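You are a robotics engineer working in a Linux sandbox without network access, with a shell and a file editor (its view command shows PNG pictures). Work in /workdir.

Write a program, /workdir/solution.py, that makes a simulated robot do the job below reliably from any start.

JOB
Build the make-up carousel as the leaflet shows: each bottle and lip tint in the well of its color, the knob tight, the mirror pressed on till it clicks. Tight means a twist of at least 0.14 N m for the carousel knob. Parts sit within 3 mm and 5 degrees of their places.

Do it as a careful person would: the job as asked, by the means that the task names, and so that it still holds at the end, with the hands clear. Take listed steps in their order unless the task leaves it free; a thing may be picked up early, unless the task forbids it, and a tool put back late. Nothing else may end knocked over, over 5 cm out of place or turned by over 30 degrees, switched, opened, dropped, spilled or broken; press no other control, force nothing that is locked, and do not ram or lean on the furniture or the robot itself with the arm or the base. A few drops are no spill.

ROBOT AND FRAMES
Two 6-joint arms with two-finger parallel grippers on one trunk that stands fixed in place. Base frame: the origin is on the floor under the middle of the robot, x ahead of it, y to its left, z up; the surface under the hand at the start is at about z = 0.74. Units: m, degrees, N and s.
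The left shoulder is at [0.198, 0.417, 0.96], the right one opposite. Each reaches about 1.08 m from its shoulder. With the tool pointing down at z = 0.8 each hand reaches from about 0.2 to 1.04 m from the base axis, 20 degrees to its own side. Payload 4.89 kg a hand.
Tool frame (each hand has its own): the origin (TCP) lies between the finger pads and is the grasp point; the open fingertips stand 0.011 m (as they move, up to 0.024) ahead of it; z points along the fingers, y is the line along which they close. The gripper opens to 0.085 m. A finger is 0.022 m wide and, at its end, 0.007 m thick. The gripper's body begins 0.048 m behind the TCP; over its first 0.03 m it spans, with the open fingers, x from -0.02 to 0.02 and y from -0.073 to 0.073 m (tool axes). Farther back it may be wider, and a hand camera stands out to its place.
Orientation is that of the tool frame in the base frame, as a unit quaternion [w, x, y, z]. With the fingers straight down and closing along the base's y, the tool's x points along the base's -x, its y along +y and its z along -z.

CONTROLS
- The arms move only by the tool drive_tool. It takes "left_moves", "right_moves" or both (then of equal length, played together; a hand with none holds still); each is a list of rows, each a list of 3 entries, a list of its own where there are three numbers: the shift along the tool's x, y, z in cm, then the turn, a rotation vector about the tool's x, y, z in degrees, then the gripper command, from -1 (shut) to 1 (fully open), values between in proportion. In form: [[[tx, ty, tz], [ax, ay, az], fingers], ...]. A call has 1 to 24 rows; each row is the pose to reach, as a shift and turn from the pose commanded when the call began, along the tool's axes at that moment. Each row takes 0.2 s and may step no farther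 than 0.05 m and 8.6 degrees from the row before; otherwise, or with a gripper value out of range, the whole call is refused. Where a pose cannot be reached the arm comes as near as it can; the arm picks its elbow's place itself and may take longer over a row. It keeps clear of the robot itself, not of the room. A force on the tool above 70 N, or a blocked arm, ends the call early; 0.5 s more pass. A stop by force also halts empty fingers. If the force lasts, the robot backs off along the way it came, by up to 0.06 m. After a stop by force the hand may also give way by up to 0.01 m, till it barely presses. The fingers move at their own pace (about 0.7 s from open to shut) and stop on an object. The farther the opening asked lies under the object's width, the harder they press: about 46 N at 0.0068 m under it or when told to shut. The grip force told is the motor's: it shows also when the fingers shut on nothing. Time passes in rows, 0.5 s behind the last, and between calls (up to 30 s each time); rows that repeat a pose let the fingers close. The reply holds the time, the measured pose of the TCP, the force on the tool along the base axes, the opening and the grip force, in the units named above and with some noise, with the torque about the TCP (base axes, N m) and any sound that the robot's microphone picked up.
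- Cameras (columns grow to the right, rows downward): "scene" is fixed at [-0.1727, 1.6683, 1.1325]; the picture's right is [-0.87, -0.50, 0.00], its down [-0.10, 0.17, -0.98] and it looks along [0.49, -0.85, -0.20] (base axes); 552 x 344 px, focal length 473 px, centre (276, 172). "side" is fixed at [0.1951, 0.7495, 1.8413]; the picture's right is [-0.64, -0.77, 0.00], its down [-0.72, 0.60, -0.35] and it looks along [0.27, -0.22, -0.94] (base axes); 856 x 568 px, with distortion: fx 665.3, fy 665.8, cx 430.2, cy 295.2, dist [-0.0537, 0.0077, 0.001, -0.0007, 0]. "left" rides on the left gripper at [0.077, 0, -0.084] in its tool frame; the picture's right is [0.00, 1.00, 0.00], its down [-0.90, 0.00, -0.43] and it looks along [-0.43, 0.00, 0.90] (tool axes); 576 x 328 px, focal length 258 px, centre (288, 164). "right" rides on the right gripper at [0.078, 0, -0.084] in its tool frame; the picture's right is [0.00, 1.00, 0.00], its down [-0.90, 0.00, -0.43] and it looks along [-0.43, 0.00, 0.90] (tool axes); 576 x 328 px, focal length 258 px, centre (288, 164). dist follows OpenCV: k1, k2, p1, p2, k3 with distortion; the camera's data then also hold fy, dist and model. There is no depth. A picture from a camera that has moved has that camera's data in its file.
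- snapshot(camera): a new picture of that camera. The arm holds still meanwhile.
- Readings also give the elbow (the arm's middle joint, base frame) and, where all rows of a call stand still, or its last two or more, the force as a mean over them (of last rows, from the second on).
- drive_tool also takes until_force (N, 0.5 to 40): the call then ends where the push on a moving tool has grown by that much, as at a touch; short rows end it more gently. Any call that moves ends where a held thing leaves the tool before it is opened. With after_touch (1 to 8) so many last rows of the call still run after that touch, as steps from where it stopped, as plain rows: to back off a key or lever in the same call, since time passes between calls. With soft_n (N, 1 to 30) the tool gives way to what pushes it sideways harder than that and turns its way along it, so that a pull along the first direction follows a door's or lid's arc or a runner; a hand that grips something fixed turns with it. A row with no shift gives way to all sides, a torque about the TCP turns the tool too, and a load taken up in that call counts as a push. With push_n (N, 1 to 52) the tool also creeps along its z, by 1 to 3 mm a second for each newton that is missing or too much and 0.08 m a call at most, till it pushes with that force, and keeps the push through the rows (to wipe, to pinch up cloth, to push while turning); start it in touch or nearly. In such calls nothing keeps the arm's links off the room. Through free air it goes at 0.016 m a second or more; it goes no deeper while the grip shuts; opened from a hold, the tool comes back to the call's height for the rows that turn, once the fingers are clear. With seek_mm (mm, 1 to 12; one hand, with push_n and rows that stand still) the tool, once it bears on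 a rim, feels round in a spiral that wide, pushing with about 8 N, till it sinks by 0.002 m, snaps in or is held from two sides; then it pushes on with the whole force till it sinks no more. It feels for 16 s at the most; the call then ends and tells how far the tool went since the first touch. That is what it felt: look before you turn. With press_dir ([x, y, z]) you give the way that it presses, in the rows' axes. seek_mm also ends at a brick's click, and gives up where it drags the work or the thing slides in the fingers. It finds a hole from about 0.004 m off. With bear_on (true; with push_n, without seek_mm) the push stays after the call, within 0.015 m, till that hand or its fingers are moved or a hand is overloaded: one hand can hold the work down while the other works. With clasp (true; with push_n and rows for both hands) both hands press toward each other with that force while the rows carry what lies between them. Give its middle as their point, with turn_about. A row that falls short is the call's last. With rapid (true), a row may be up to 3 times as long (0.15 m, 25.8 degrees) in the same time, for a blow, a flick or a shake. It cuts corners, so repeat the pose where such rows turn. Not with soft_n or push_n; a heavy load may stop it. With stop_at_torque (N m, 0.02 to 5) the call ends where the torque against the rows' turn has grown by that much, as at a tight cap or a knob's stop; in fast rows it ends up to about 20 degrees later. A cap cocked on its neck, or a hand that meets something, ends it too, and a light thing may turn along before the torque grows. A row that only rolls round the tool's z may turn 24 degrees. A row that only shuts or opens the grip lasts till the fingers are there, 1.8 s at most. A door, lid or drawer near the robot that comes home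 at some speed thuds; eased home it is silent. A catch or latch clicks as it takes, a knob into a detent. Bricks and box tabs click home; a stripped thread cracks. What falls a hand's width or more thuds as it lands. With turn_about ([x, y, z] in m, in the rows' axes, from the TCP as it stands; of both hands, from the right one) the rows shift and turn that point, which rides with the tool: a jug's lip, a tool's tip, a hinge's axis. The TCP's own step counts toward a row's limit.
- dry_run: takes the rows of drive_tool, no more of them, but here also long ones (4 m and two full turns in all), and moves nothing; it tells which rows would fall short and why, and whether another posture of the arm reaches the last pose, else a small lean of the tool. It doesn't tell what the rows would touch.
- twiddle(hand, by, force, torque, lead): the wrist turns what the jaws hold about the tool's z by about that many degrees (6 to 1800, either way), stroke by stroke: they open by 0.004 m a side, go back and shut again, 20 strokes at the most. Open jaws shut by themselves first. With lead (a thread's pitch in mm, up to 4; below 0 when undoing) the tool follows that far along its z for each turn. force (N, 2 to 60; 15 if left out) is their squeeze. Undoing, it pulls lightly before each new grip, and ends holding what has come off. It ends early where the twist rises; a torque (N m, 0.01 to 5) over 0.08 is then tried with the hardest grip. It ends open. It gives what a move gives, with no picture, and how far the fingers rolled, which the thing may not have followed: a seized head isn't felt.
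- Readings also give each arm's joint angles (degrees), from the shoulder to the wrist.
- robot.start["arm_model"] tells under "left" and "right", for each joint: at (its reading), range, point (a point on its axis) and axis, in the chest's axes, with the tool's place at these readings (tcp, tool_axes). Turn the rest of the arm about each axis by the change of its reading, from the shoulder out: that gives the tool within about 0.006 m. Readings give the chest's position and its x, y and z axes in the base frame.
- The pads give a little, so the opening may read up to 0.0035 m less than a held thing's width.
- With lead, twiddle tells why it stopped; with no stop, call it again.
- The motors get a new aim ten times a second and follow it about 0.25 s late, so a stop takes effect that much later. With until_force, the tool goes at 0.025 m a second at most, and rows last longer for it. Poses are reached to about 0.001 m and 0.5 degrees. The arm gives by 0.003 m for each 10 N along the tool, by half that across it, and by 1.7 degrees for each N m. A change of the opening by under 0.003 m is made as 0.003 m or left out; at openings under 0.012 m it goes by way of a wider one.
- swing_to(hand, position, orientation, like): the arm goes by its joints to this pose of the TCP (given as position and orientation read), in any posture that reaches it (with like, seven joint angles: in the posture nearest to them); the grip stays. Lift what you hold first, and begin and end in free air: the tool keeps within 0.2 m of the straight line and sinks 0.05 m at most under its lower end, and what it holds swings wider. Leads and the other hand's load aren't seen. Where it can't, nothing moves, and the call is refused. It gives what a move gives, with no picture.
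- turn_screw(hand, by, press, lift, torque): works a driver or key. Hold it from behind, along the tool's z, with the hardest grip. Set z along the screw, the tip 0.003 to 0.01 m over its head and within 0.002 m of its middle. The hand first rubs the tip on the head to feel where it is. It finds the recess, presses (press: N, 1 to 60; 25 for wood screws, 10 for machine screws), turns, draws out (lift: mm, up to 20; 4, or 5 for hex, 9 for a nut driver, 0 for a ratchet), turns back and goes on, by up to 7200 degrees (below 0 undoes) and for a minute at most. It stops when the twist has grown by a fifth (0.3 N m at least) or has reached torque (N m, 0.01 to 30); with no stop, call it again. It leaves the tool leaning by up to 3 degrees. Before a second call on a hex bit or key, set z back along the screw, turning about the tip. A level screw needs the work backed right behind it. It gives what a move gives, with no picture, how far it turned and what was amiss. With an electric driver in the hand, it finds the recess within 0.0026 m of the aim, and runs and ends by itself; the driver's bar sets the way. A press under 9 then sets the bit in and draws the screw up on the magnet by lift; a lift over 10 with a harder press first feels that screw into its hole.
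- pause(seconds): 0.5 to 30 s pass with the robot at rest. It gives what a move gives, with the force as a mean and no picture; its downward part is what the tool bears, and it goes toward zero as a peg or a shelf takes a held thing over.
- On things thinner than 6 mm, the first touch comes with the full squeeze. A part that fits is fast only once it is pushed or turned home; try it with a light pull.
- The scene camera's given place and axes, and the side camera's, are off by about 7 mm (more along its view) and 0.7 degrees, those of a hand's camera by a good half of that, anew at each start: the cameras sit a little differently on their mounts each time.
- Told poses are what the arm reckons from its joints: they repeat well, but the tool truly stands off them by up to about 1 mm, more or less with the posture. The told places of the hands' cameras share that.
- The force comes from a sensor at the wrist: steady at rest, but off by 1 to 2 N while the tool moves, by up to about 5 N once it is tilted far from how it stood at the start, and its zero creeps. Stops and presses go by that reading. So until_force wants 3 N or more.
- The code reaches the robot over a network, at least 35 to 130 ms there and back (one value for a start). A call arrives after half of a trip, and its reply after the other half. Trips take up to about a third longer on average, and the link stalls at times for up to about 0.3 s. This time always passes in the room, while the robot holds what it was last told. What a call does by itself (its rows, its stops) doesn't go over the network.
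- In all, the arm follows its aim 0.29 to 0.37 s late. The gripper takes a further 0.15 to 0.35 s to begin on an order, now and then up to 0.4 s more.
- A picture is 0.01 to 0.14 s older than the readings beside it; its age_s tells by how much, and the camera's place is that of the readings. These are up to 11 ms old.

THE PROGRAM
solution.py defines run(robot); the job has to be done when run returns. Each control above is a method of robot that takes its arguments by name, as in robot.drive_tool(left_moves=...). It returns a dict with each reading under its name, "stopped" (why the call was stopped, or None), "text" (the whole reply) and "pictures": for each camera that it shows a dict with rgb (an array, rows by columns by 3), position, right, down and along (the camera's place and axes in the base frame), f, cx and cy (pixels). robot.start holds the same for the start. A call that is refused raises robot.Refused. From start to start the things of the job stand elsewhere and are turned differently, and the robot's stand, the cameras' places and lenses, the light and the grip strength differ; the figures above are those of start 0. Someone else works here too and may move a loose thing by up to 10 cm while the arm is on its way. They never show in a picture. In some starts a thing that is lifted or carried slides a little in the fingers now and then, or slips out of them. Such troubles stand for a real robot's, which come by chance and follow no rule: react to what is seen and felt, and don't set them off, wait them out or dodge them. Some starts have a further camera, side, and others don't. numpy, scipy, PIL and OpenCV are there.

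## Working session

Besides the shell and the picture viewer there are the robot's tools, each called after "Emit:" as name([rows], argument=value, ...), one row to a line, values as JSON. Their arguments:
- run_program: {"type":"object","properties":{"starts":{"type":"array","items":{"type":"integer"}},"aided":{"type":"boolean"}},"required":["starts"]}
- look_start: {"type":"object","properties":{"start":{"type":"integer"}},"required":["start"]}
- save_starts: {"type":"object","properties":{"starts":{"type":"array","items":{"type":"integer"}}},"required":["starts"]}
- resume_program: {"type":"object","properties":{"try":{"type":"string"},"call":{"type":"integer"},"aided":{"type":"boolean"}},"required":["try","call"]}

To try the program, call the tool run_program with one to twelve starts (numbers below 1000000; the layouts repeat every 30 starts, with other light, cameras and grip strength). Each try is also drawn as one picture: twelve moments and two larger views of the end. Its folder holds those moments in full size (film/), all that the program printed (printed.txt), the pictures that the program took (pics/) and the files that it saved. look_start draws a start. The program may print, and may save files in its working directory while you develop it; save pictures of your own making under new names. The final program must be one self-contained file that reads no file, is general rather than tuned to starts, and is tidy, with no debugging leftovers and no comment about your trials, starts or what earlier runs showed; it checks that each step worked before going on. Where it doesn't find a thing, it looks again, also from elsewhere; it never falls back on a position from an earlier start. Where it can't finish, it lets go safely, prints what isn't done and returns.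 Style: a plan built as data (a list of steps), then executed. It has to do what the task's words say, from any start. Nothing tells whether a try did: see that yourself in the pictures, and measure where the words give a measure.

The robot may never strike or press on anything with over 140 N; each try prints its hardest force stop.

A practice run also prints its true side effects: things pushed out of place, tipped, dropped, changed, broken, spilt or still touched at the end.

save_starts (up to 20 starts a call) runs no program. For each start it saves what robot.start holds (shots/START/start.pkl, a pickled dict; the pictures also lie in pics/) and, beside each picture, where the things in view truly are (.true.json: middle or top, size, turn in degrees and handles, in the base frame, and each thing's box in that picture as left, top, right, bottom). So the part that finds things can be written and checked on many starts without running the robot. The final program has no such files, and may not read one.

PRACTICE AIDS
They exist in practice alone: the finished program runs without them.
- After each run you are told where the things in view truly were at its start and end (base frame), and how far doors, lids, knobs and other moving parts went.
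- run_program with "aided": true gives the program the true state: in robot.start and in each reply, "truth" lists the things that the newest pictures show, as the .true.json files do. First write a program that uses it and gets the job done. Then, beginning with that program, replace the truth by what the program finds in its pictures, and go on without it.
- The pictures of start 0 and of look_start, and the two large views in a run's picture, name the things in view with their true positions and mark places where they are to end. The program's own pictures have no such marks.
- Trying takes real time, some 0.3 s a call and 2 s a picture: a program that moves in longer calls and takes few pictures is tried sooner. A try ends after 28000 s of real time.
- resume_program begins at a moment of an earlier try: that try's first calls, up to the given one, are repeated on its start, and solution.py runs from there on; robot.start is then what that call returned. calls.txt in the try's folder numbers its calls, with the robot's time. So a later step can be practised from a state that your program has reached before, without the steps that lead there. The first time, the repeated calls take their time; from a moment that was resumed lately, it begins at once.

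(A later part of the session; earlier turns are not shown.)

```bash
cd /workdir; cat src/k_work.py src/l_plan.py
```

```text
# ---------------------------------------------------------------------------
# Taking parts and putting them in their places
# ---------------------------------------------------------------------------

TOUCH, LIGHT_TOUCH, HELD_PUSH, FINGERTIP_PUSH = 5.0, 3.5, 32.0, 52.0
STRADDLE = 16 * MM
CREEP = 1 * MM
LOOK_HEIGHT = 0.03
TOLERANCE = 3 * MM
ATTEMPTS = 10
UNMOVED = ("foot", *STANDS)
STROKES, TIGHT = 20, 0.21
WELL_PLAY = 1.0
DIPS = [np.zeros(3)] * 2 + [toward(137.5 * k) * 0.45 * k ** 0.5 * MM for k in range(1, 14)]


@dataclass(frozen=True)
class Step:
    """A part and its seat, in millimetres and degrees in the frame of its host.

    entry: the height at which its underside first meets the host; bite: how far it then goes in freely.
    yaw: its turn, if that matters; like: the part that it is to be turned like.
    finish: what is done once it is in. spare: how far above its seat it is let go.
    stretch: how widely it is moved along its x and y to find the way in.
    """
    kind: str
    host: str
    height: float
    entry: float
    at: tuple = (0.0, 0.0)
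    yaw: float = None
    like: str = None
    finish: str = "sink"
    bite: float = 5.0
    spare: float = 0.0
    stretch: tuple = (1.0, 1.0)

    def seat(self, scene):
        host = scene.one(self.host).pose
        axes = scene.one(self.like).pose.R if self.like else host.R @ turn(z=self.yaw or 0.0)
        return Pose(host @ (np.append(self.at, self.height) * MM), axes)

    @property
    def depth(self):
        return (self.entry - self.height) * MM

    def landings(self, scene):
        seat, rise = self.seat(scene).raised(self.spare * MM), self.depth - self.spare * MM + LOOK_HEIGHT
        yaws = range(0, 180, 45) if self.like and self.finish == "press" else [0]
        return [Landing(seat @ Pose(R=turn(z=yaw)), rise, 60.0 * (yaw > 0), 40.0 * bool(self.like)) for yaw in yaws]

    def suits(self, grasp):
        """A part to be screwed on has to be held on the tool's axis."""
        return self.finish != "screw" or (grasp.tool.axis[2] < -0.999 and np.hypot(*grasp.tool.p[:2]) < 0.1 * MM)


class Fitting:
    """The last stretch of a held part's way, from just over its host to its seat."""

    def __init__(self, step, transfer, lookout):
        self.step, self.transfer, self.lookout, self.scene = step, transfer, lookout, lookout.scene
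        self.hand, self.thing = transfer.hand, transfer.hand.load
        self.spin = step.seat(self.scene).inverse @ transfer.goal.raised(-step.spare * MM)
        self.deck = self.scene.top_deck()
        self.marks = [self.scene.one("large tier")] if step.finish == "align" else []
        self.marks += [self.deck] + ([self.scene.one("knob")] if step.host == "knob" else [])
        self.views, self.clicks = [], self.hand.clicks

    @property
    def seat(self):
        return self.step.seat(self.scene) @ self.spin

    def tool_at(self, height):
        """Where the tool is when the part is that high over its seat."""
        return self.seat.raised(height) @ self.hand.grip.inverse

    @property
    def height(self):
        return self.hand.pose.p[2] - self.tool_at(0.0).p[2]

    @property
    def hover(self):
        return self.tool_at(self.step.depth + LOOK_HEIGHT)

    def arrive(self):
        lowest = self.tool_at(self.step.spare * MM if self.hand.load else 0.0)
        if not self.hand.travel(self.hover, then=[lowest]):
            self.hand.shunned.append(lowest)
            raise Setback(f"no way to the {self.step.host}")

    def withdraw(self):
        hand = self.hand
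        hand.drive(straight(hand.pose, hand.pose.raised(max(0.0, self.hover.p[2] - hand.pose.p[2])), 0.02))

    def look(self, **options):
        """Brings the load and the carousel up to date, and tells whether the carousel seems to be gone."""
        lookout = self.lookout
        self.views.append(self.hand.look())
        lookout.follow_load(self.hand, self.views[-1], **options)
        scores = [lookout.follow_host(mark, self.views, self.thing)
                  for mark in self.marks if lookout.showing(self.views, mark, 0.25)]
        return max(scores, default=SEEN) < SEEN

    def line_up(self):
        hand = self.hand
        if self.step.host in ("foot", "knob") or not self.lookout.showing([hand.sight(hand.pose)], self.deck, 0.25):
            self.views += hand.look_from_both_sides(self.deck)
            hand.move(self.hover)
        if self.look() and self.lookout.doubt_carousel():
            raise Setback("the carousel is no longer where it was")
        if hand.pose.gap(self.hover)[0] > 8 * MM:
            self.arrive()
            self.look()
        if hand.lower(self.tool_at(self.step.depth + 4 * MM), TOUCH) > SEATED:
            self.gauge()
        self.look()

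    def gauge(self):
        """Feels how low the part hangs in the fingers by setting it on the rim beside its opening."""
        hand, depth = self.hand, self.step.depth
        aside = toward(heading_of(hand.pose.R) + 90) * 4.5 * MM
        self.withdraw()
        hand.move(self.hover.moved(aside))
        if hand.lower(self.tool_at(depth - 6 * MM).moved(aside), LIGHT_TOUCH, 2 * CREEP) > SEATED:
            print("gauge", mm(depth - self.height))
            hand.grip = hand.pose.inverse @ self.thing.pose.raised(depth - self.height)
        hand.move(hand.pose.raised(depth + 6 * MM - self.height))

    def find_way_in(self):
        """Dips the part into its opening, a little to one side and another where it catches."""
        hand, depth, bite = self.hand, self.step.depth, self.step.bite * MM
        for count, dip in enumerate(DIPS):
            offset = self.seat.R[:, :2] @ (dip[:2] * self.step.stretch)
            hand.move(self.tool_at(depth + 2.5 * MM).moved(offset))
            if hand.lower(self.tool_at(depth - bite).moved(offset), LIGHT_TOUCH, CREEP) < min(bite / 2, TOLERANCE):
                return
            print("caught", mm(self.height - depth))
            if abs(self.height - depth) > 2.5 * MM or count % 5 == 2:
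                self.gauge()
            else:
                hand.move(hand.pose.raised(5 * MM))
            self.views = []
            self.look(trust=1.0)
        raise Setback(f"the {self.step.kind} does not go in")

    def sink(self):
        """Lowers the part to its seat, and presses it there if it stops short."""
        hand, spare = self.hand, self.step.spare * MM
        goal = hand.pose.raised(spare - self.height)
        if self.height > spare + 8 * MM:
            hand.lower(goal.raised(4 * MM), TOUCH)
        hand.lower(goal.raised(0.0 if spare else -5 * MM), LIGHT_TOUCH, CREEP)
        print(self.step.kind, "touch", mm(self.height))
        if self.height > spare + SEATED:
            hand.press_down(goal, HELD_PUSH)
            print(self.step.kind, "pressed", mm(self.height))
        return True

    def align(self):
        """Lowers the part into its well, and then by it turns the small tier like the large one."""
        hand, tier = self.hand, self.scene.one(self.step.host)
        self.sink()
        error = turn_of(self.scene.one("large tier").pose.R @ tier.pose.R.T)[2]
        print("align", round(error, 1))
        if abs(error) > 2.5:
            start, reach = hand.pose, np.clip(error + WELL_PLAY * np.sign(error), -15, 15)
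            hand.drive([start.turned(turn(z=angle), tier.pose.p) for angle in np.linspace(0, reach, 10)[1:]], until_force=4.0)
            turned = turn_of(hand.pose.R @ start.R.T)[2]
            self.scene.relocate(tier, tier.pose @ Pose(R=turn(z=turned - np.clip(turned, -WELL_PLAY, WELL_PLAY))))
        return True

    def push(self):
        """Starts a tight part on the post and sends it home with the fingertips."""
        self.sink()
        self.let_go()
        return self.push_home()

    def press(self):
        """Presses the part onto its pin, and tells whether it has clicked."""
        self.hand.lower(self.tool_at(-3 * MM), LIGHT_TOUCH, CREEP)
        print("press touch", mm(self.height))
        if self.hand.press_down(self.tool_at(-2 * MM), HELD_PUSH) < 2 * MM and self.hand.clicks == self.clicks:
            raise Setback(f"the {self.step.kind} has missed its pin")
        return self.hand.clicks > self.clicks

    def push_home(self):
        """Pushes on the part's top with the fingertips, which straddle the post if it is on that."""
        hand, opening = self.hand, STRADDLE if self.step.host == "foot" else 0.0
        for _ in range(4):
            tool = Planner(hand, self.thing).push(self.seat, opening, self.step.depth + LOOK_HEIGHT)
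            if tool is None:
                break
            hand.grip = tool.inverse @ self.seat
            hand.jaws(opening)
            if not hand.travel(self.hover, then=[tool]):
                hand.shunned.append(tool)
                continue
            hand.lower(tool.raised(-3 * MM), TOUCH)
            print("push touch", mm(self.height))
            hand.press_down(tool.raised(-3 * MM), FINGERTIP_PUSH)
            print("pushed", mm(self.height))
            self.thing.pose = hand.pose @ hand.grip
            self.withdraw()
            return self.step.finish != "press" or hand.clicks > self.clicks
        return False

    def screw(self):
        """Runs the knob down its thread stroke by stroke and tightens it."""
        hand = self.hand
        hand.lower(self.tool_at(SEATED), 3.0, CREEP)
        hand.load, self.thing.pose = None, self.seat
        for _ in range(STROKES):
            if hand.roll_left < 60:
                self.regrip()
            pace = ROW_ROLL if self.height > 2 * MM else 15.0
            print("stroke", mm(self.height), hand.roll_left, hand.twist)
            if hand.roll(hand.roll_left, pace, push_n=3, stop_at_torque=0.08)["stopped"] and self.tighten():
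                return True
        return False

    def regrip(self):
        """Takes a new hold with the wrist rolled back, and tells the twist felt with open fingers."""
        hand = self.hand
        held, back = hand.pose, hand.roll_left - 2 * ROLL_LIMIT
        hand.jaws(self.transfer.release)
        hand.roll(back, ROW_ROLL)
        hand.drive([held @ Pose(R=turn(z=back))] * 2)
        idle = hand.twist
        hand.grasp(self.thing, self.transfer.grasp.width)
        return idle

    def tighten(self):
        """Turns on in small steps while the twist grows, bearing down so that the foot stays; tells if it is tight."""
        hand, idle = self.hand, self.regrip()
        for count in range(16):
            hand.roll(3.0, 3.0, push_n=15)
            twist = hand.twist - idle
            print("twist", hand.twist, idle)
            if twist > TIGHT or twist < 0.01 * (count - 2):
                break
        hand.drive([hand.pose] * 4, push_n=1)
        return twist > TIGHT

    def take_again(self):
        """Takes a new hold of the part where it has stayed."""
        hand = self.hand
        hand.grip = self.transfer.grasp.tool.inverse
        self.arrive()
        hand.lower(self.tool_at(self.thing.pose.p[2] - self.seat.p[2]), TOUCH)
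        hand.grasp(self.thing, self.transfer.grasp.width)
        hand.load = self.thing

    def let_go(self):
        self.hand.load = None
        self.hand.jaws(self.transfer.release)
        self.withdraw()

    def carry_out(self, *actions):
        """Does these and then the step's finish, lets go, and tells whether the finish was felt to work."""
        done = False
        try:
            for action in actions:
                action()
            done = getattr(self, self.step.finish)()
        except Setback:
            if self.hand.load and not self.hand.is_empty:
                self.withdraw()
                raise
        self.let_go()
        return done

    def send_home(self, is_down):
        """Works once more on a part that leans, or has stayed high, or has not been felt to hold."""
        if is_down or self.step.finish == "screw":
            return self.carry_out(self.take_again)
        if self.step.host in ("foot", "knob"):
            return self.push_home()
        return self.carry_out(self.take_again, self.withdraw, self.line_up, self.find_way_in)

    def complete(self):
        """Puts the part in and makes sure by pictures that it sits; one that has stayed high is sent home again."""
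        thing, lookout = self.thing, self.lookout
        self.arrive()
        done = self.carry_out(self.line_up, self.find_way_in)
        for tries_left in (2, 1, 0):
            drop = np.clip(thing.pose.p[2] - self.seat.p[2], 0.0, self.step.depth)
            thing.host, thing.pose = self.scene.one(self.step.host), self.seat.raised(drop)
            seen = lookout.find_on_seat(self.hand, thing, drop)
            print("seated", thing.kind, round(seen.score, 2), mm(seen.pose.p - self.seat.p), mm(drop), done)
            height, thing.pose = seen.pose.p[2] - self.seat.p[2], self.seat
            if seen.score < SEEN or flat_distance(seen.pose.p, self.seat.p) > TOLERANCE:
                return lookout.find_off_seat(thing, seen, done and drop < self.step.spare * MM + TOLERANCE)
            if thing.kind in LARGE_PARTS:
                thing.pose = Pose(self.seat.p, turn_onto(seen.pose.axis, UP) @ seen.pose.R)
            is_down = done and height < (SEATED if tries_left else TOLERANCE)
            if is_down and (seen.pose.tilt < 2.5 or not tries_left):
                return None
            if tries_left:
                thing.pose = thing.pose.raised(height)
                done = self.send_home(is_down)
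        raise Failure(f"the {thing.kind} does not go home")


class Builder:
    def __init__(self, robot):
        self.robot, self.scene = robot, Scene()
        self.hands = left, right = [Hand(robot, side, self.scene) for side in ("left", "right")]
        left.partner, right.partner = right, left
        self.lookout = Lookout(self.scene, self.hands)
        self.transfer = None

    def direct(self, step, thing, without=()):
        """The best transfer straight to the seat, sparing the second hand where the first does well."""
        options = []
        for hand in self.hands:
            if not options or options[0].cost > 25:
                options += filter(None, [Planner(hand, thing, without).transfer(step.landings(self.scene), step.suits)])
        return min(options, key=lambda option: option.cost + 15 * (not option.hand.camera.calibrated), default=None)

    def detours(self, thing):
        """Transfers to free spots on the tray."""
        for hand in self.hands:
            planner = Planner(hand, thing)
            yield from itertools.islice(filter(None, map(planner.transfer, planner.rests())), 4)

    def ways_on(self, step, thing):
        """Moves that may help where a thing cannot go straight to its seat, the surest first."""
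        detours, seat = [], step.seat(self.scene)
        for transfer in self.detours(thing):
            detours.append((thing, transfer))
            if self.direct(step, Thing(thing.kind, self.scene.at_rest(transfer.goal)), [thing]):
                yield detours[-1]
        neighbours = sorted((other for other in self.scene.loose() if other is not thing and other.kind not in UNMOVED),
                            key=lambda other: min(flat_distance(other.middle, thing.middle),
                                                  flat_distance(other.middle, seat.p) - 0.07))[:3]
        for count, other in enumerate(neighbours):
            if self.direct(step, thing, neighbours[:count + 1]):
                yield from ((other, transfer) for transfer in self.detours(other))
        yield from detours
        yield from ((other, transfer) for other in neighbours for transfer in self.detours(other))

    def attempt(self, step):
        """Moves one part, and tells whether that has brought the step's part to its seat."""
        scene, lookout = self.scene, self.lookout
        lookout.find(step.kind)
        thing = min(scene.loose(step.kind),
                    key=lambda each: (flat_distance(each.middle, scene.one("foot").pose.p) > SHAPES["large tier"].radius,
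                                      each.pose.tilt > 2, flat_distance(each.middle, self.hands[0].arm.base)))
        if thing.pose.tilt > 2 or thing.score < DOUBTFUL or thing.kind in ("bearing", "knob"):
            lookout.inspect(thing)
        transfer = self.direct(step, thing)
        if transfer:
            self.take(thing, transfer)
            Fitting(step, transfer, lookout).complete()
            return True
        for thing, transfer in self.ways_on(step, thing):
            self.take(thing, transfer)
            if not self.set_down(transfer.goal):
                raise Setback(f"no way to set the {thing.kind} down")
            return False
        raise Failure(f"there is no way to take the {thing.kind}")

    def take(self, thing, transfer):
        hand, grasp, lookout = transfer.hand, transfer.grasp, self.lookout
        lookout.calibrate(hand)
        self.transfer, thing.pose, hand.asked = transfer, transfer.source, transfer.opening
        tool = thing.pose @ grasp.tool
        if not hand.travel(tool.raised(HOVER), then=[tool]):
            hand.shunned.append(tool)
            raise Setback(f"no way to the {thing.kind}")
        views = [hand.look(), *hand.look_from_both_sides(thing)]
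        lookout.confirm(thing, views)
        for other in lookout.audit(views, thing):
            raise Setback(f"the {other.kind} is no longer where it was")
        tool = thing.pose @ grasp.tool
        hand.move(tool.raised(HOVER))
        if hand.lower(tool.raised(2 * MM), TOUCH + 2) > 2 * MM:
            hand.shunned.append(tool)
            lookout.lose(thing)
            raise Setback(f"something is in the way of the {thing.kind}")
        views.append(hand.look())
        lookout.confirm(thing, views)
        transfer.source = thing.pose
        is_flat = (thing.pose @ thing.shape.cloud)[:, 2].max() < self.scene.ground(thing.middle) + 6 * MM
        hand.move((thing.pose @ grasp.tool).raised(-MM * is_flat))
        off = (thing.pose @ grasp.tool).inverse @ hand.pose.p
        try:
            hand.grasp(thing, grasp.width)
        except Setback:
            lookout.lose(thing)
            raise
        hand.load, hand.grip = thing, Pose(-off * [1, 0, 1]) @ grasp.tool.inverse
        hand.move(hand.pose.raised(0.025), step=0.01)
        lookout.follow_load(hand, hand.look())

    def let_go(self, rise):
        hand = self.transfer.hand
        hand.load = None
        hand.jaws(max(hand.asked, self.transfer.release))
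        hand.drive(straight(hand.pose, hand.pose.raised(rise), 0.02))

    def set_down(self, pose):
        """Leaves the load in that pose on what bears it there, if there is a way."""
        hand = self.transfer.hand
        thing, tool = hand.load, pose @ hand.grip.inverse
        if not hand.travel(tool.raised(0.04), then=[tool]):
            hand.shunned.append(tool)
            return False
        hand.lower(tool.raised(4 * MM), TOUCH)
        hand.lower(tool.raised(-5 * MM), 3.0, CREEP)
        self.let_go(HOVER)
        thing.pose = self.scene.at_rest(pose)
        return True

    def put_back(self):
        """Lays the load where it was taken from, or else in the same way on a free spot of the tray."""
        hand, source = self.transfer.hand, self.transfer.source
        thing, planner = hand.load, Planner(hand, hand.load)
        spots = itertools.product(self.scene.free_spots(thing, hand.arm.base, 6), range(0, 360, 45))
        for pose in [source] + [self.scene.on_ground(thing.shape, Pose(spot, turn(z=yaw) @ source.R))
                                for spot, yaw in spots]:
            tool = pose @ hand.grip.inverse
            if (hand.can_take(tool)
                    and planner.room_cost(tool, self.transfer.grasp.width, self.transfer.opening, HOVER) < np.inf):
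                self.transfer.release = self.transfer.opening
                if self.set_down(pose):
                    return self.lookout.lose(thing)
        raise Failure(f"there is no room to put the {thing.kind} down")

    def recover(self):
        """Gets the working hand empty and clear after a setback."""
        if self.transfer:
            hand = self.transfer.hand
            for _ in range(3):
                with contextlib.suppress(Setback):
                    if hand.load and not hand.is_empty:
                        self.put_back()
            if hand.load and not hand.is_empty:
                raise Failure(f"the {hand.load.kind} cannot be put down")
            if hand.load:
                self.lookout.lose(hand.load)
            self.let_go(0.03)
            self.transfer = None

    def clear_hands(self):
        with contextlib.suppress(Setback, Failure):
            self.recover()
            for hand in self.hands:
                hand.park()

    def perform(self, step):
        for hand in self.hands:
            hand.shunned.clear()
        for _ in range(ATTEMPTS):
            try:
                done = self.attempt(step)
                self.transfer = None
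                if done:
                    return
            except Setback as setback:
                print(f"Trying again: {setback}.")
                self.recover()
        raise Failure(f"the {step.kind} could not be put in its place")


# ---------------------------------------------------------------------------
# The job, in the leaflet's order
# ---------------------------------------------------------------------------

POST_TOP = 160.5

PLAN = [
    Step("bearing", "foot", 20.0, POST_TOP, finish="push", spare=117.0),
    Step("large tier", "foot", 29.3, POST_TOP),
    *[Step("divider", "large tier", PLATE, 16.5, toward(yaw)[:2] * SLOT_RADIUS, yaw, bite=9.0, stretch=(3.5, 0.6))
      for yaw in (0, 90, 180, 270)],
    *[Step(f"{colour} bottle", "large tier", PLATE, 16.0, WELLS[colour]) for colour in BOTTLES],
    Step("spacer", "foot", 62.5, POST_TOP),
    Step("small tier", "foot", 109.0, POST_TOP, like="large tier"),
    Step("washer", "foot", 147.2, POST_TOP, spare=5.8),
    Step("knob", "foot", 150.7, POST_TOP, finish="screw", bite=3.4),
    *[Step(f"{colour} tint", "small tier", PLATE, 16.0, WELLS[colour], finish="align") for colour in TINTS],
    Step("mirror", "knob", 20.1, 29.3, like="small tier", finish="press", bite=4.5),
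]


def run(robot):
    builder, to_do = Builder(robot), list(PLAN)
    try:
        builder.lookout.survey()
        while to_do:
            builder.perform(to_do[0])
            to_do.pop(0)
    except (Setback, Failure) as trouble:
        print(f"Stopping: {trouble}. Not done: {', '.join(step.kind for step in to_do)}.")
    builder.clear_hands()
```

```bash
cd /workdir; cat src/g_hand.py src/f_scene.py
```

```text
# ---------------------------------------------------------------------------
# Moving a hand
# ---------------------------------------------------------------------------

ROW_SHIFT, ROW_TURN, ROW_ROLL, MAX_ROWS = 0.04, 8.0, 23.5, 22
ROLL_LIMIT = 165.0
TRANSIT_HEIGHT = 0.076
SEATED = 1.5 * MM
# Steps for a second look: how far aside, back and up.
SIDE_STEPS = [(0.04, 0, 0), (0.04, 0, 0.025), (0.025, 0, 0), (0.05, 0, 0.05), (0.09, 0, 0.025), (0.05, 0.08, 0),
              (0.14, 0, 0.025), (0.14, 0.05, 0), (0.05, 0.16, 0), (0.2, 0.04, 0), (0.2, 0.1, 0)]


class Setback(Exception):
    """An attempt that went wrong; the step may be tried again."""


class Failure(Exception):
    """A step that cannot be done."""


def straight(start, goal, step=ROW_SHIFT):
    distance, angle = start.gap(goal)
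    count = max(1, int(np.ceil(max(distance / step, angle / ROW_TURN))))
    return [start.blend(goal, (k + 1) / count) for k in range(count)]


def through(poses, step=ROW_SHIFT):
    """Rows along straight lines from the first pose through all the others."""
    return [row for a, b in itertools.pairwise(poses) if max(a.gap(b)) > 1e-6
            for row in straight(a, b, step)] or [poses[-1]]


class Hand:
    def __init__(self, robot, side, scene):
        self.robot, self.side, self.scene = robot, side, scene
        self.arm = Kinematics(robot.start, side)
        self.partner = None
        self.asked = FULL_OPENING
        self.load, self.grip, self.first_down = None, None, UP
        self.clicks, self.shunned, self.has_lost_hold = 0, [], False
        self.read(robot.start)
        self.camera = Camera(robot.start["pictures"][side], self.pose)
        outward = -self.arm.sense
        self.rest = Pose(self.arm.base + toward(42 * outward) * 0.44 + UP * 0.15, tool_axes(55 * outward))

    def read(self, reply):
        w, x, y, z = reply[f"{self.side}_orientation"]
        self.pose = Pose(reply[f"{self.side}_position"], Rotation.from_quat([x, y, z, w]).as_matrix())
        self.opening = reply[f"{self.side}_width"]
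        self.roll_left = ROLL_LIMIT + self.arm.sense * -reply[f"{self.side}_joint angles"][-1]
        self.force = np.array(reply[f"{self.side}_contact_force"])
        self.twist = reply[f"{self.side}_ft_torque"][2]
        self.clicks += any(sound in reply["text"].partition("heard:")[2] for sound in ("click", "snap"))
        self.has_lost_hold |= "left the tool" in reply["text"]
        if self.load:
            self.load.pose = self.pose @ self.grip
        return reply

    @property
    def is_empty(self):
        return self.has_lost_hold or self.opening < 1.5 * MM

    def rows(self, path):
        jaws = float(np.clip(2 * self.asked / FULL_OPENING - 1, -1, 1))
        rows, last = [], np.zeros(3)
        for step in (self.pose.inverse @ pose for pose in path):
            rotation = turn_of(step.R)
            last = min(rotation, rotation - 360 * unit(rotation), key=lambda each: np.linalg.norm(each - last))
            rows.append([(step.p * 100).tolist(), last.tolist(), jaws])
        return {f"{self.side}_moves": rows}

    def play(self, rows, **options):
        try:
            reply = self.read(self.robot.drive_tool(**self.rows(rows), **options))
        except self.robot.Refused as refusal:
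            raise Setback(f"a move was refused: {refusal}") from refusal
        if self.load and self.is_empty:
            raise Setback(f"the {self.load.kind} has slipped out of the fingers")
        return reply

    def drive(self, path, **options):
        """Plays the poses as rows and returns the last reply, which tells of any stop."""
        for first in range(0, len(path), MAX_ROWS):
            rows = path[first:first + MAX_ROWS]
            rows = straight(self.pose, rows[0], 0.048)[:-1] + rows
            reply = self.play(rows, **options)
            if reply["stopped"]:
                break
        return reply

    def follow(self, path):
        """Plays a path through free air."""
        reply = self.drive(path + path[-1:])
        distance, angle = self.pose.gap(path[-1])
        if reply["stopped"] or distance > 0.006 or angle > 2.5:
            raise Setback(f"the {self.side} arm fell short: {reply['stopped'] or 'out of reach'}")

    def move(self, *goals, step=ROW_SHIFT):
        self.follow(through([self.pose, *goals], step))

    def lower(self, goal, force, step=5 * MM):
        """Goes down to the goal until something pushes back, and tells how far above it the hand is."""
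        self.drive(straight(self.pose, goal, step), until_force=force)
        return self.pose.p[2] - goal.p[2]

    def press_down(self, goal, limit):
        """Pushes down to the goal or till the push reaches the limit, eases off, and tells how far above it the hand is.

        The arm is springy, so its aim runs ahead of it while it pushes.
        """
        idle, aim = self.force[2], self.pose.p[2]
        for _ in range(16):
            way, spare = self.pose.p[2] - goal.p[2], limit - (self.force[2] - idle)
            if way < 0.5 * MM or spare < 3:
                break
            way = np.clip(way, 3 * MM, 0.04 if spare < 40 else 0.01)
            aim -= way
            if self.drive(straight(self.pose, self.pose.raised(-way), 3 * MM), until_force=min(spare, 40.0))["stopped"]:
                return self.pose.p[2] - goal.p[2]
        self.drive([self.pose.raised(self.pose.p[2] - aim)] * 2)
        return self.pose.p[2] - goal.p[2]

    def jaws(self, opening):
        self.asked = opening
        self.drive([self.pose])
        self.has_lost_hold = False

    def grasp(self, thing, width):
        self.jaws(0.0)
        if not 0.9 * width - 1.5 * MM < self.opening < width + 2.5 * MM:
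            raise Setback(f"the fingers have missed the {thing.kind}")
        self.first_down = -self.pose.R[2]

    def slides(self):
        """The sideways shifts by which its weight may have drawn the load along the pads before it was stood up."""
        down = -self.pose.R[2]
        ways = np.linspace(self.first_down, down, int(angle_between(down, self.first_down) / 11), endpoint=False)
        return [self.pose.R @ unit(way * [1, 0, 1]) * length * MM for way in ways for length in np.arange(3, 25, 1.5)]

    def roll(self, degrees, step, **options):
        """Turns the tool about its own axis, clockwise as seen from behind it, as far as one call goes."""
        count = max(1, int(np.ceil(abs(degrees) / step)))
        turns = (degrees * np.arange(1, count + 1) / count)[:MAX_ROWS]
        return self.play([self.pose @ Pose(R=turn(z=each)) for each in turns], **options)

    def sight(self, pose):
        return Sight(self.camera, pose, self.opening, self.load, self.grip)

    def look(self):
        picture = self.robot.snapshot(camera=self.side)["pictures"][self.side]
        return View(picture["rgb"], self.camera, self.pose, self.opening, self.load, self.grip)

    def look_from_both_sides(self, subject):
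        """Pictures of a thing from the left and the right of where the hand is, as far as there is room."""
        home, solids, views = self.pose, self.solids(), []
        obstacles = self.scene.obstacles([self.load], home.p)
        around = [other.placed for other in self.scene.besides(subject, self.load)]
        needed, way_back = min(0.008, clearance(solids, home, obstacles) - MM), []
        for side in (-90, 90):
            for aside, back, rise in SIDE_STEPS:
                shift = toward(heading_of(home.R) + side) * aside - toward(heading_of(home.R)) * back
                way = [home.raised(rise), home.raised(rise).moved(shift)]
                if (self.can_take(way[1]) and outline(self.sight(way[1]), subject, around, 6.0).share > 0.25
                        and all(clearance(solids, pose, obstacles) >= needed for pose in through(way, 0.01))):
                    self.move(*way_back, *way)
                    views.append(self.look())
                    way_back = way[:1] if rise or back else []
                    break
        if way_back:
            self.move(*way_back)
        return views

    def solids(self):
        """The gripper and its load in the tool frame."""
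        load = [(self.grip, self.load.shape.pieces)] if self.load else []
        return Solids((Pose(), gripper_pieces(self.opening)), *load)

    def demands(self, pose):
        """What a pose costs the arm, and how far it goes beyond its limits or too near the table, the leaflet or the
        other arm; below zero it does not."""
        strain, roll, joints = self.arm.solve(pose)
        resting = np.array([self.partner.rest.p, self.partner.rest.p + UP * self.arm.TOOL])
        points = np.concatenate([joints, pose.p[..., None, :]], -2)
        room = np.min([joints[..., 2].min(-1) - self.scene.level - 0.08,
                       self.scene.leaflet.query(joints, distance_upper_bound=0.1)[0].min(-1) - 0.08,
                       np.linalg.norm(points[..., None, :] - resting, axis=-1).min((-1, -2)) - 0.24], 0)
        return 20 * strain ** 2 + np.abs(roll) / 90, np.maximum(strain - 1, -room / 0.04)

    def effort(self, pose):
        cost, excess = self.demands(pose)
        return np.where(excess < 0, cost, np.inf)

    def can_take(self, pose, slack=0.0):
        return self.demands(pose)[1] < slack

    def shuns(self, pose):
        """Whether a pose lies near one to which no way was found."""
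        return np.any([(np.linalg.norm(pose.p - other.p, axis=-1) < 0.03) & ((pose.R * other.R).sum((-1, -2)) > 2.88)
                       for other in self.shunned], 0)

    def swing(self, start, goal):
        """Rows that swing the wrist round the arm's base and roll the tool within its range."""
        ends = []
        for pose in (start, goal):
            wrist = self.arm.wrist_centre(pose) - self.arm.base
            radius, swing, heading = np.hypot(wrist[0], wrist[1]), bearing_of(wrist), heading_of(pose.R)
            middle = swing - self.arm.sense * np.degrees(np.arcsin(min(1, self.arm.OFFSET / radius)))
            ends.append([radius, swing, middle + wrap(heading - middle), pose.p[2]])
        ends = np.array(ends)
        tilts = [Pose(R=turn(z=-end[2]) @ pose.R) for end, pose in zip(ends, (start, goal))]
        poses = []
        for share in np.linspace(0, 1, 81):
            radius, swing, heading, height = ends[0] + (ends[1] - ends[0]) * share
            axes = turn(z=heading) @ tilts[0].blend(tilts[1], share).R
            point = self.arm.base + toward(swing) * radius + self.arm.TOOL * axes[:, 2]
            poses.append(Pose([point[0], point[1], height], axes))
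        rows = [start]
        for pose, after in itertools.pairwise(poses):
            distance, angle = rows[-1].gap(after)
            if distance > ROW_SHIFT or angle > ROW_TURN:
                rows.append(pose)
        return rows[1:] + [goal]

    def within_reach(self, pose):
        """The pose, drawn in toward the base as far as the arm needs."""
        inward = -toward(bearing_of(self.arm.wrist_centre(pose) - self.arm.base))
        for pull in np.arange(0.0, 0.2, 0.01):
            if self.arm.solve(pose.moved(inward * pull))[0] < 1.1:
                return pose.moved(inward * pull)
        return pose

    def route(self, goal):
        """The lowest free way to the goal: up, across and down. None if there is none."""
        margin = 0.024 if self.load else 0.012
        solids, obstacles, ends = self.solids(), self.scene.obstacles([self.load]), (self.pose, goal)
        room = [clearance(solids, end, obstacles, margin + MM) - MM for end in ends]
        floor = self.scene.level + (TRANSIT_HEIGHT if flat_distance(self.pose.p, goal.p) > 0.03 else 0.003)
        slack = 0.15 + max(0.0, *(self.demands(end)[1] for end in ends))

        def is_free(pose):
            needed = min(margin, *(free + 0.3 * pose.gap(end)[0] for free, end in zip(room, ends)))
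            return (self.can_take(pose, slack) and solids.lowest(pose) > floor
                    and clearance(solids, pose, obstacles, margin) >= needed - 1e-6)

        for height in min(self.pose.p[2], goal.p[2]) + np.arange(0.0, 0.42, 0.02):
            a, b = (self.within_reach(end.raised(max(0.0, height - end.p[2]))) for end in ends)
            across = self.swing(a, b)
            fine = through([a, *across], 0.02)
            if all(map(is_free, [a, b] + fine[len(fine) // 2:] + fine[:len(fine) // 2])) and all(
                    clearance(solids, pose, obstacles) >= min(free, 0.004)
                    for leg, free in zip(([self.pose, a], [b, goal]), room) for pose in through(leg, 0.015)):
                return through([self.pose, a, *across, goal])
        return None

    def reaches(self, path):
        """Asks the robot whether its own body is in the way."""
        picks = np.unique(np.linspace(0, len(path) - 1, 16).round().astype(int))
        try:
            reply = self.robot.dry_run(**self.rows([path[i] for i in picks]))
        except self.robot.Refused:
            return True
        return "fall short" not in reply["text"]

    def travel(self, goal, then=()):
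        """Goes to the goal if there is a way, and one on from there through the further poses."""
        if goal is not self.rest:
            self.partner.park()
        path = self.route(goal)
        if path is None or not self.reaches(path + through([goal, *then])):
            return False
        self.follow(path)
        return True

    def park(self):
        if self.pose.gap(self.rest)[0] > 0.02 and not self.travel(self.rest):
            raise Setback(f"no way to park the {self.side} arm")

    def view(self, target, distance, heading, lean, spread=90):
        """A picture of the target, taken as nearly as can be from the direction asked, or None."""
        solids, obstacles = self.solids(), self.scene.obstacles([self.load], target)
        options = sorted(itertools.product(range(-spread, spread + 1, 15), range(-30, 46, 5)),
                         key=lambda option: 0.3 * abs(option[0]) + abs(option[1] - lean))
        poses = (Pose(target, tool_axes(heading + side, tilt)) @ Pose(-(CAMERA_ON_TOOL @ (UP * (distance + back))))
                 for side, tilt in options for back in (0.0, 0.02, 0.06))
        free = (pose for pose in poses if self.can_take(pose) and clearance(solids, pose, obstacles) > 0.015
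                and solids.lowest(pose) > self.scene.level + TRANSIT_HEIGHT)
        for pose in itertools.islice(free, 0, 70, 7):
            if self.travel(pose):
                return self.look()
        return None


# ---------------------------------------------------------------------------
# What the program knows of the table
# ---------------------------------------------------------------------------

LEAFLET_LENGTH, LEAFLET_LEAN = 0.32, 24.0


class Scene:
    def __init__(self):
        self.level = TABLE_LEVEL + TRAY_THICKNESS
        self.tray, self.tray_half = Pose(), np.zeros(2)
        self.tray_rim = np.zeros((0, 3))
        self.leaflet = KDTree(np.zeros((0, 3)))
        self.things = []

    def set_tray(self, pose, half):
        self.tray, self.tray_half = pose, half
        corners = BOX_CORNERS[[0, 2, 6, 4, 0]] * [*half, 0]
        self.tray_rim = pose @ np.vstack([np.linspace(a, b, 160) for a, b in itertools.pairwise(corners)])

    def set_leaflet(self, left, right):
        """Covers the leaflet with points, given the ends of its lower edge."""
        back = np.cross(UP, unit(right - left))
        slope = np.cos(np.radians(LEAFLET_LEAN)) * UP + np.sin(np.radians(LEAFLET_LEAN)) * back
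        edge = np.linspace(left, right, 45) - 0.006 * back
        self.leaflet = KDTree(np.vstack([edge + slope * rise for rise in np.arange(0, LEAFLET_LENGTH, 0.01)]))

    def past_tray_edge(self, points):
        """How far outside the tray's outline the points lie; below zero on the tray."""
        return (np.abs((self.tray.inverse @ points)[..., :2]) - self.tray_half).max(-1)

    def ground(self, points):
        return self.level - TRAY_THICKNESS * (self.past_tray_edge(points) > 0)

    def height_over_ground(self, points):
        return float((points[:, 2] - self.ground(points)).min())

    def on_ground(self, shape, pose):
        return pose.raised(-self.height_over_ground(pose @ shape.cloud))

    def at_rest(self, pose):
        """How a part that is let go in this pose comes to stand: one that is tipped a little rights itself."""
        if 2 < pose.tilt < 45:
            return Pose([*pose.p[:2], self.level], turn_onto(pose.axis, UP) @ pose.R)
        return pose

    def is_above_ground(self, solids, pose):
        corners = pose @ solids.corners
        return (self.height_over_ground(corners) > 0.4 * MM
                and (corners[:, 2].min() > self.level or clearance(solids, pose, self.tray_rim, MM) > 0.4 * MM))

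    def besides(self, *things):
        return [thing for thing in self.things if thing not in things]

    def loose(self, kind=None):
        return [thing for thing in self.things
                if thing.host is None and thing.kind in KIT and kind in (None, thing.kind)]

    def one(self, kind):
        return next(thing for thing in self.things if thing.kind == kind)

    def missing(self):
        kinds = list(KIT)
        for thing in self.things:
            if thing.kind in kinds:
                kinds.remove(thing.kind)
        return kinds

    def riders(self, host):
        """All that has been put on the host, and on that in turn."""
        return [rider for thing in self.things if thing.host is host for rider in [thing, *self.riders(thing)]]

    def carousel(self):
        return [self.one("foot"), *self.riders(self.one("foot"))]

    def top_deck(self):
        """The highest large part of the carousel as far as it is built."""
        return max((part for part in self.carousel() if part.kind in LARGE_PARTS), key=lambda part: part.pose.p[2])

    def relocate(self, thing, pose):
        """Moves a part of the carousel with its riders; the rest of the carousel stays in line with it."""
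        shift = (pose.p - thing.pose.p) * [1, 1, 0]
        for each in self.carousel():
            each.pose = each.pose.moved(shift)
        change, thing.pose = pose @ thing.pose.inverse, pose
        for each in self.riders(thing):
            each.pose = change @ each.pose

    def obstacles(self, without=(), near=None):
        points = np.vstack([self.leaflet.data] + [thing.pose @ thing.shape.cloud for thing in self.besides(*without)])
        return points if near is None else points[np.linalg.norm(points - near, axis=1) < 0.36]

    def free_spots(self, thing, centre, count):
        """Places on the tray with the most room for the thing, at an easy reach from an arm's base."""
        spots = level_grid(self.tray, self.tray_half - thing.shape.radius - 0.015, 0.01).reshape(-1, 3)
        room = KDTree(self.obstacles([thing])[:, :2]).query(spots[:, :2])[0]
        room = np.minimum(room, np.linalg.norm(spots - self.one("foot").pose.p, axis=1) - SHAPES["large tier"].radius)
        merit = np.minimum(room, 0.13) - 0.2 * np.abs(np.linalg.norm((spots - centre)[:, :2], axis=1) - 0.58)
        merit[room < thing.shape.extent + 0.005] = -np.inf
        merit -= 0.05 * (np.linalg.norm((spots - thing.middle)[:, :2], axis=1) < 0.05)
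        for _ in range(count):
            if merit.max() > -np.inf:
                spot = spots[merit.argmax()]
                merit[np.linalg.norm(spots - spot, axis=1) < 0.06] = -np.inf
                yield spot


def level_grid(frame, half, pitch):
    xs, ys = (np.arange(-h, h + pitch / 2, pitch) for h in half)
    return frame @ np.stack(np.meshgrid(xs, ys, 0.0), -1)[:, :, 0]


def clearance(solids, frame, obstacles, within=0.02):
    """The least distance from solids, given in a frame, to obstacle points."""
    local = frame.inverse @ obstacles
    extent = (np.abs(solids.R) @ solids.half[..., None])[..., 0] + within
    low, high = solids.p - extent, solids.p + extent
    local = local[((local > low.min(0)) & (local < high.max(0))).all(1)]
    near = ((local > low[:, None]) & (local < high[:, None])).all(2).any(0)
    return float(solids.distance(local[near]).min(initial=within))
```

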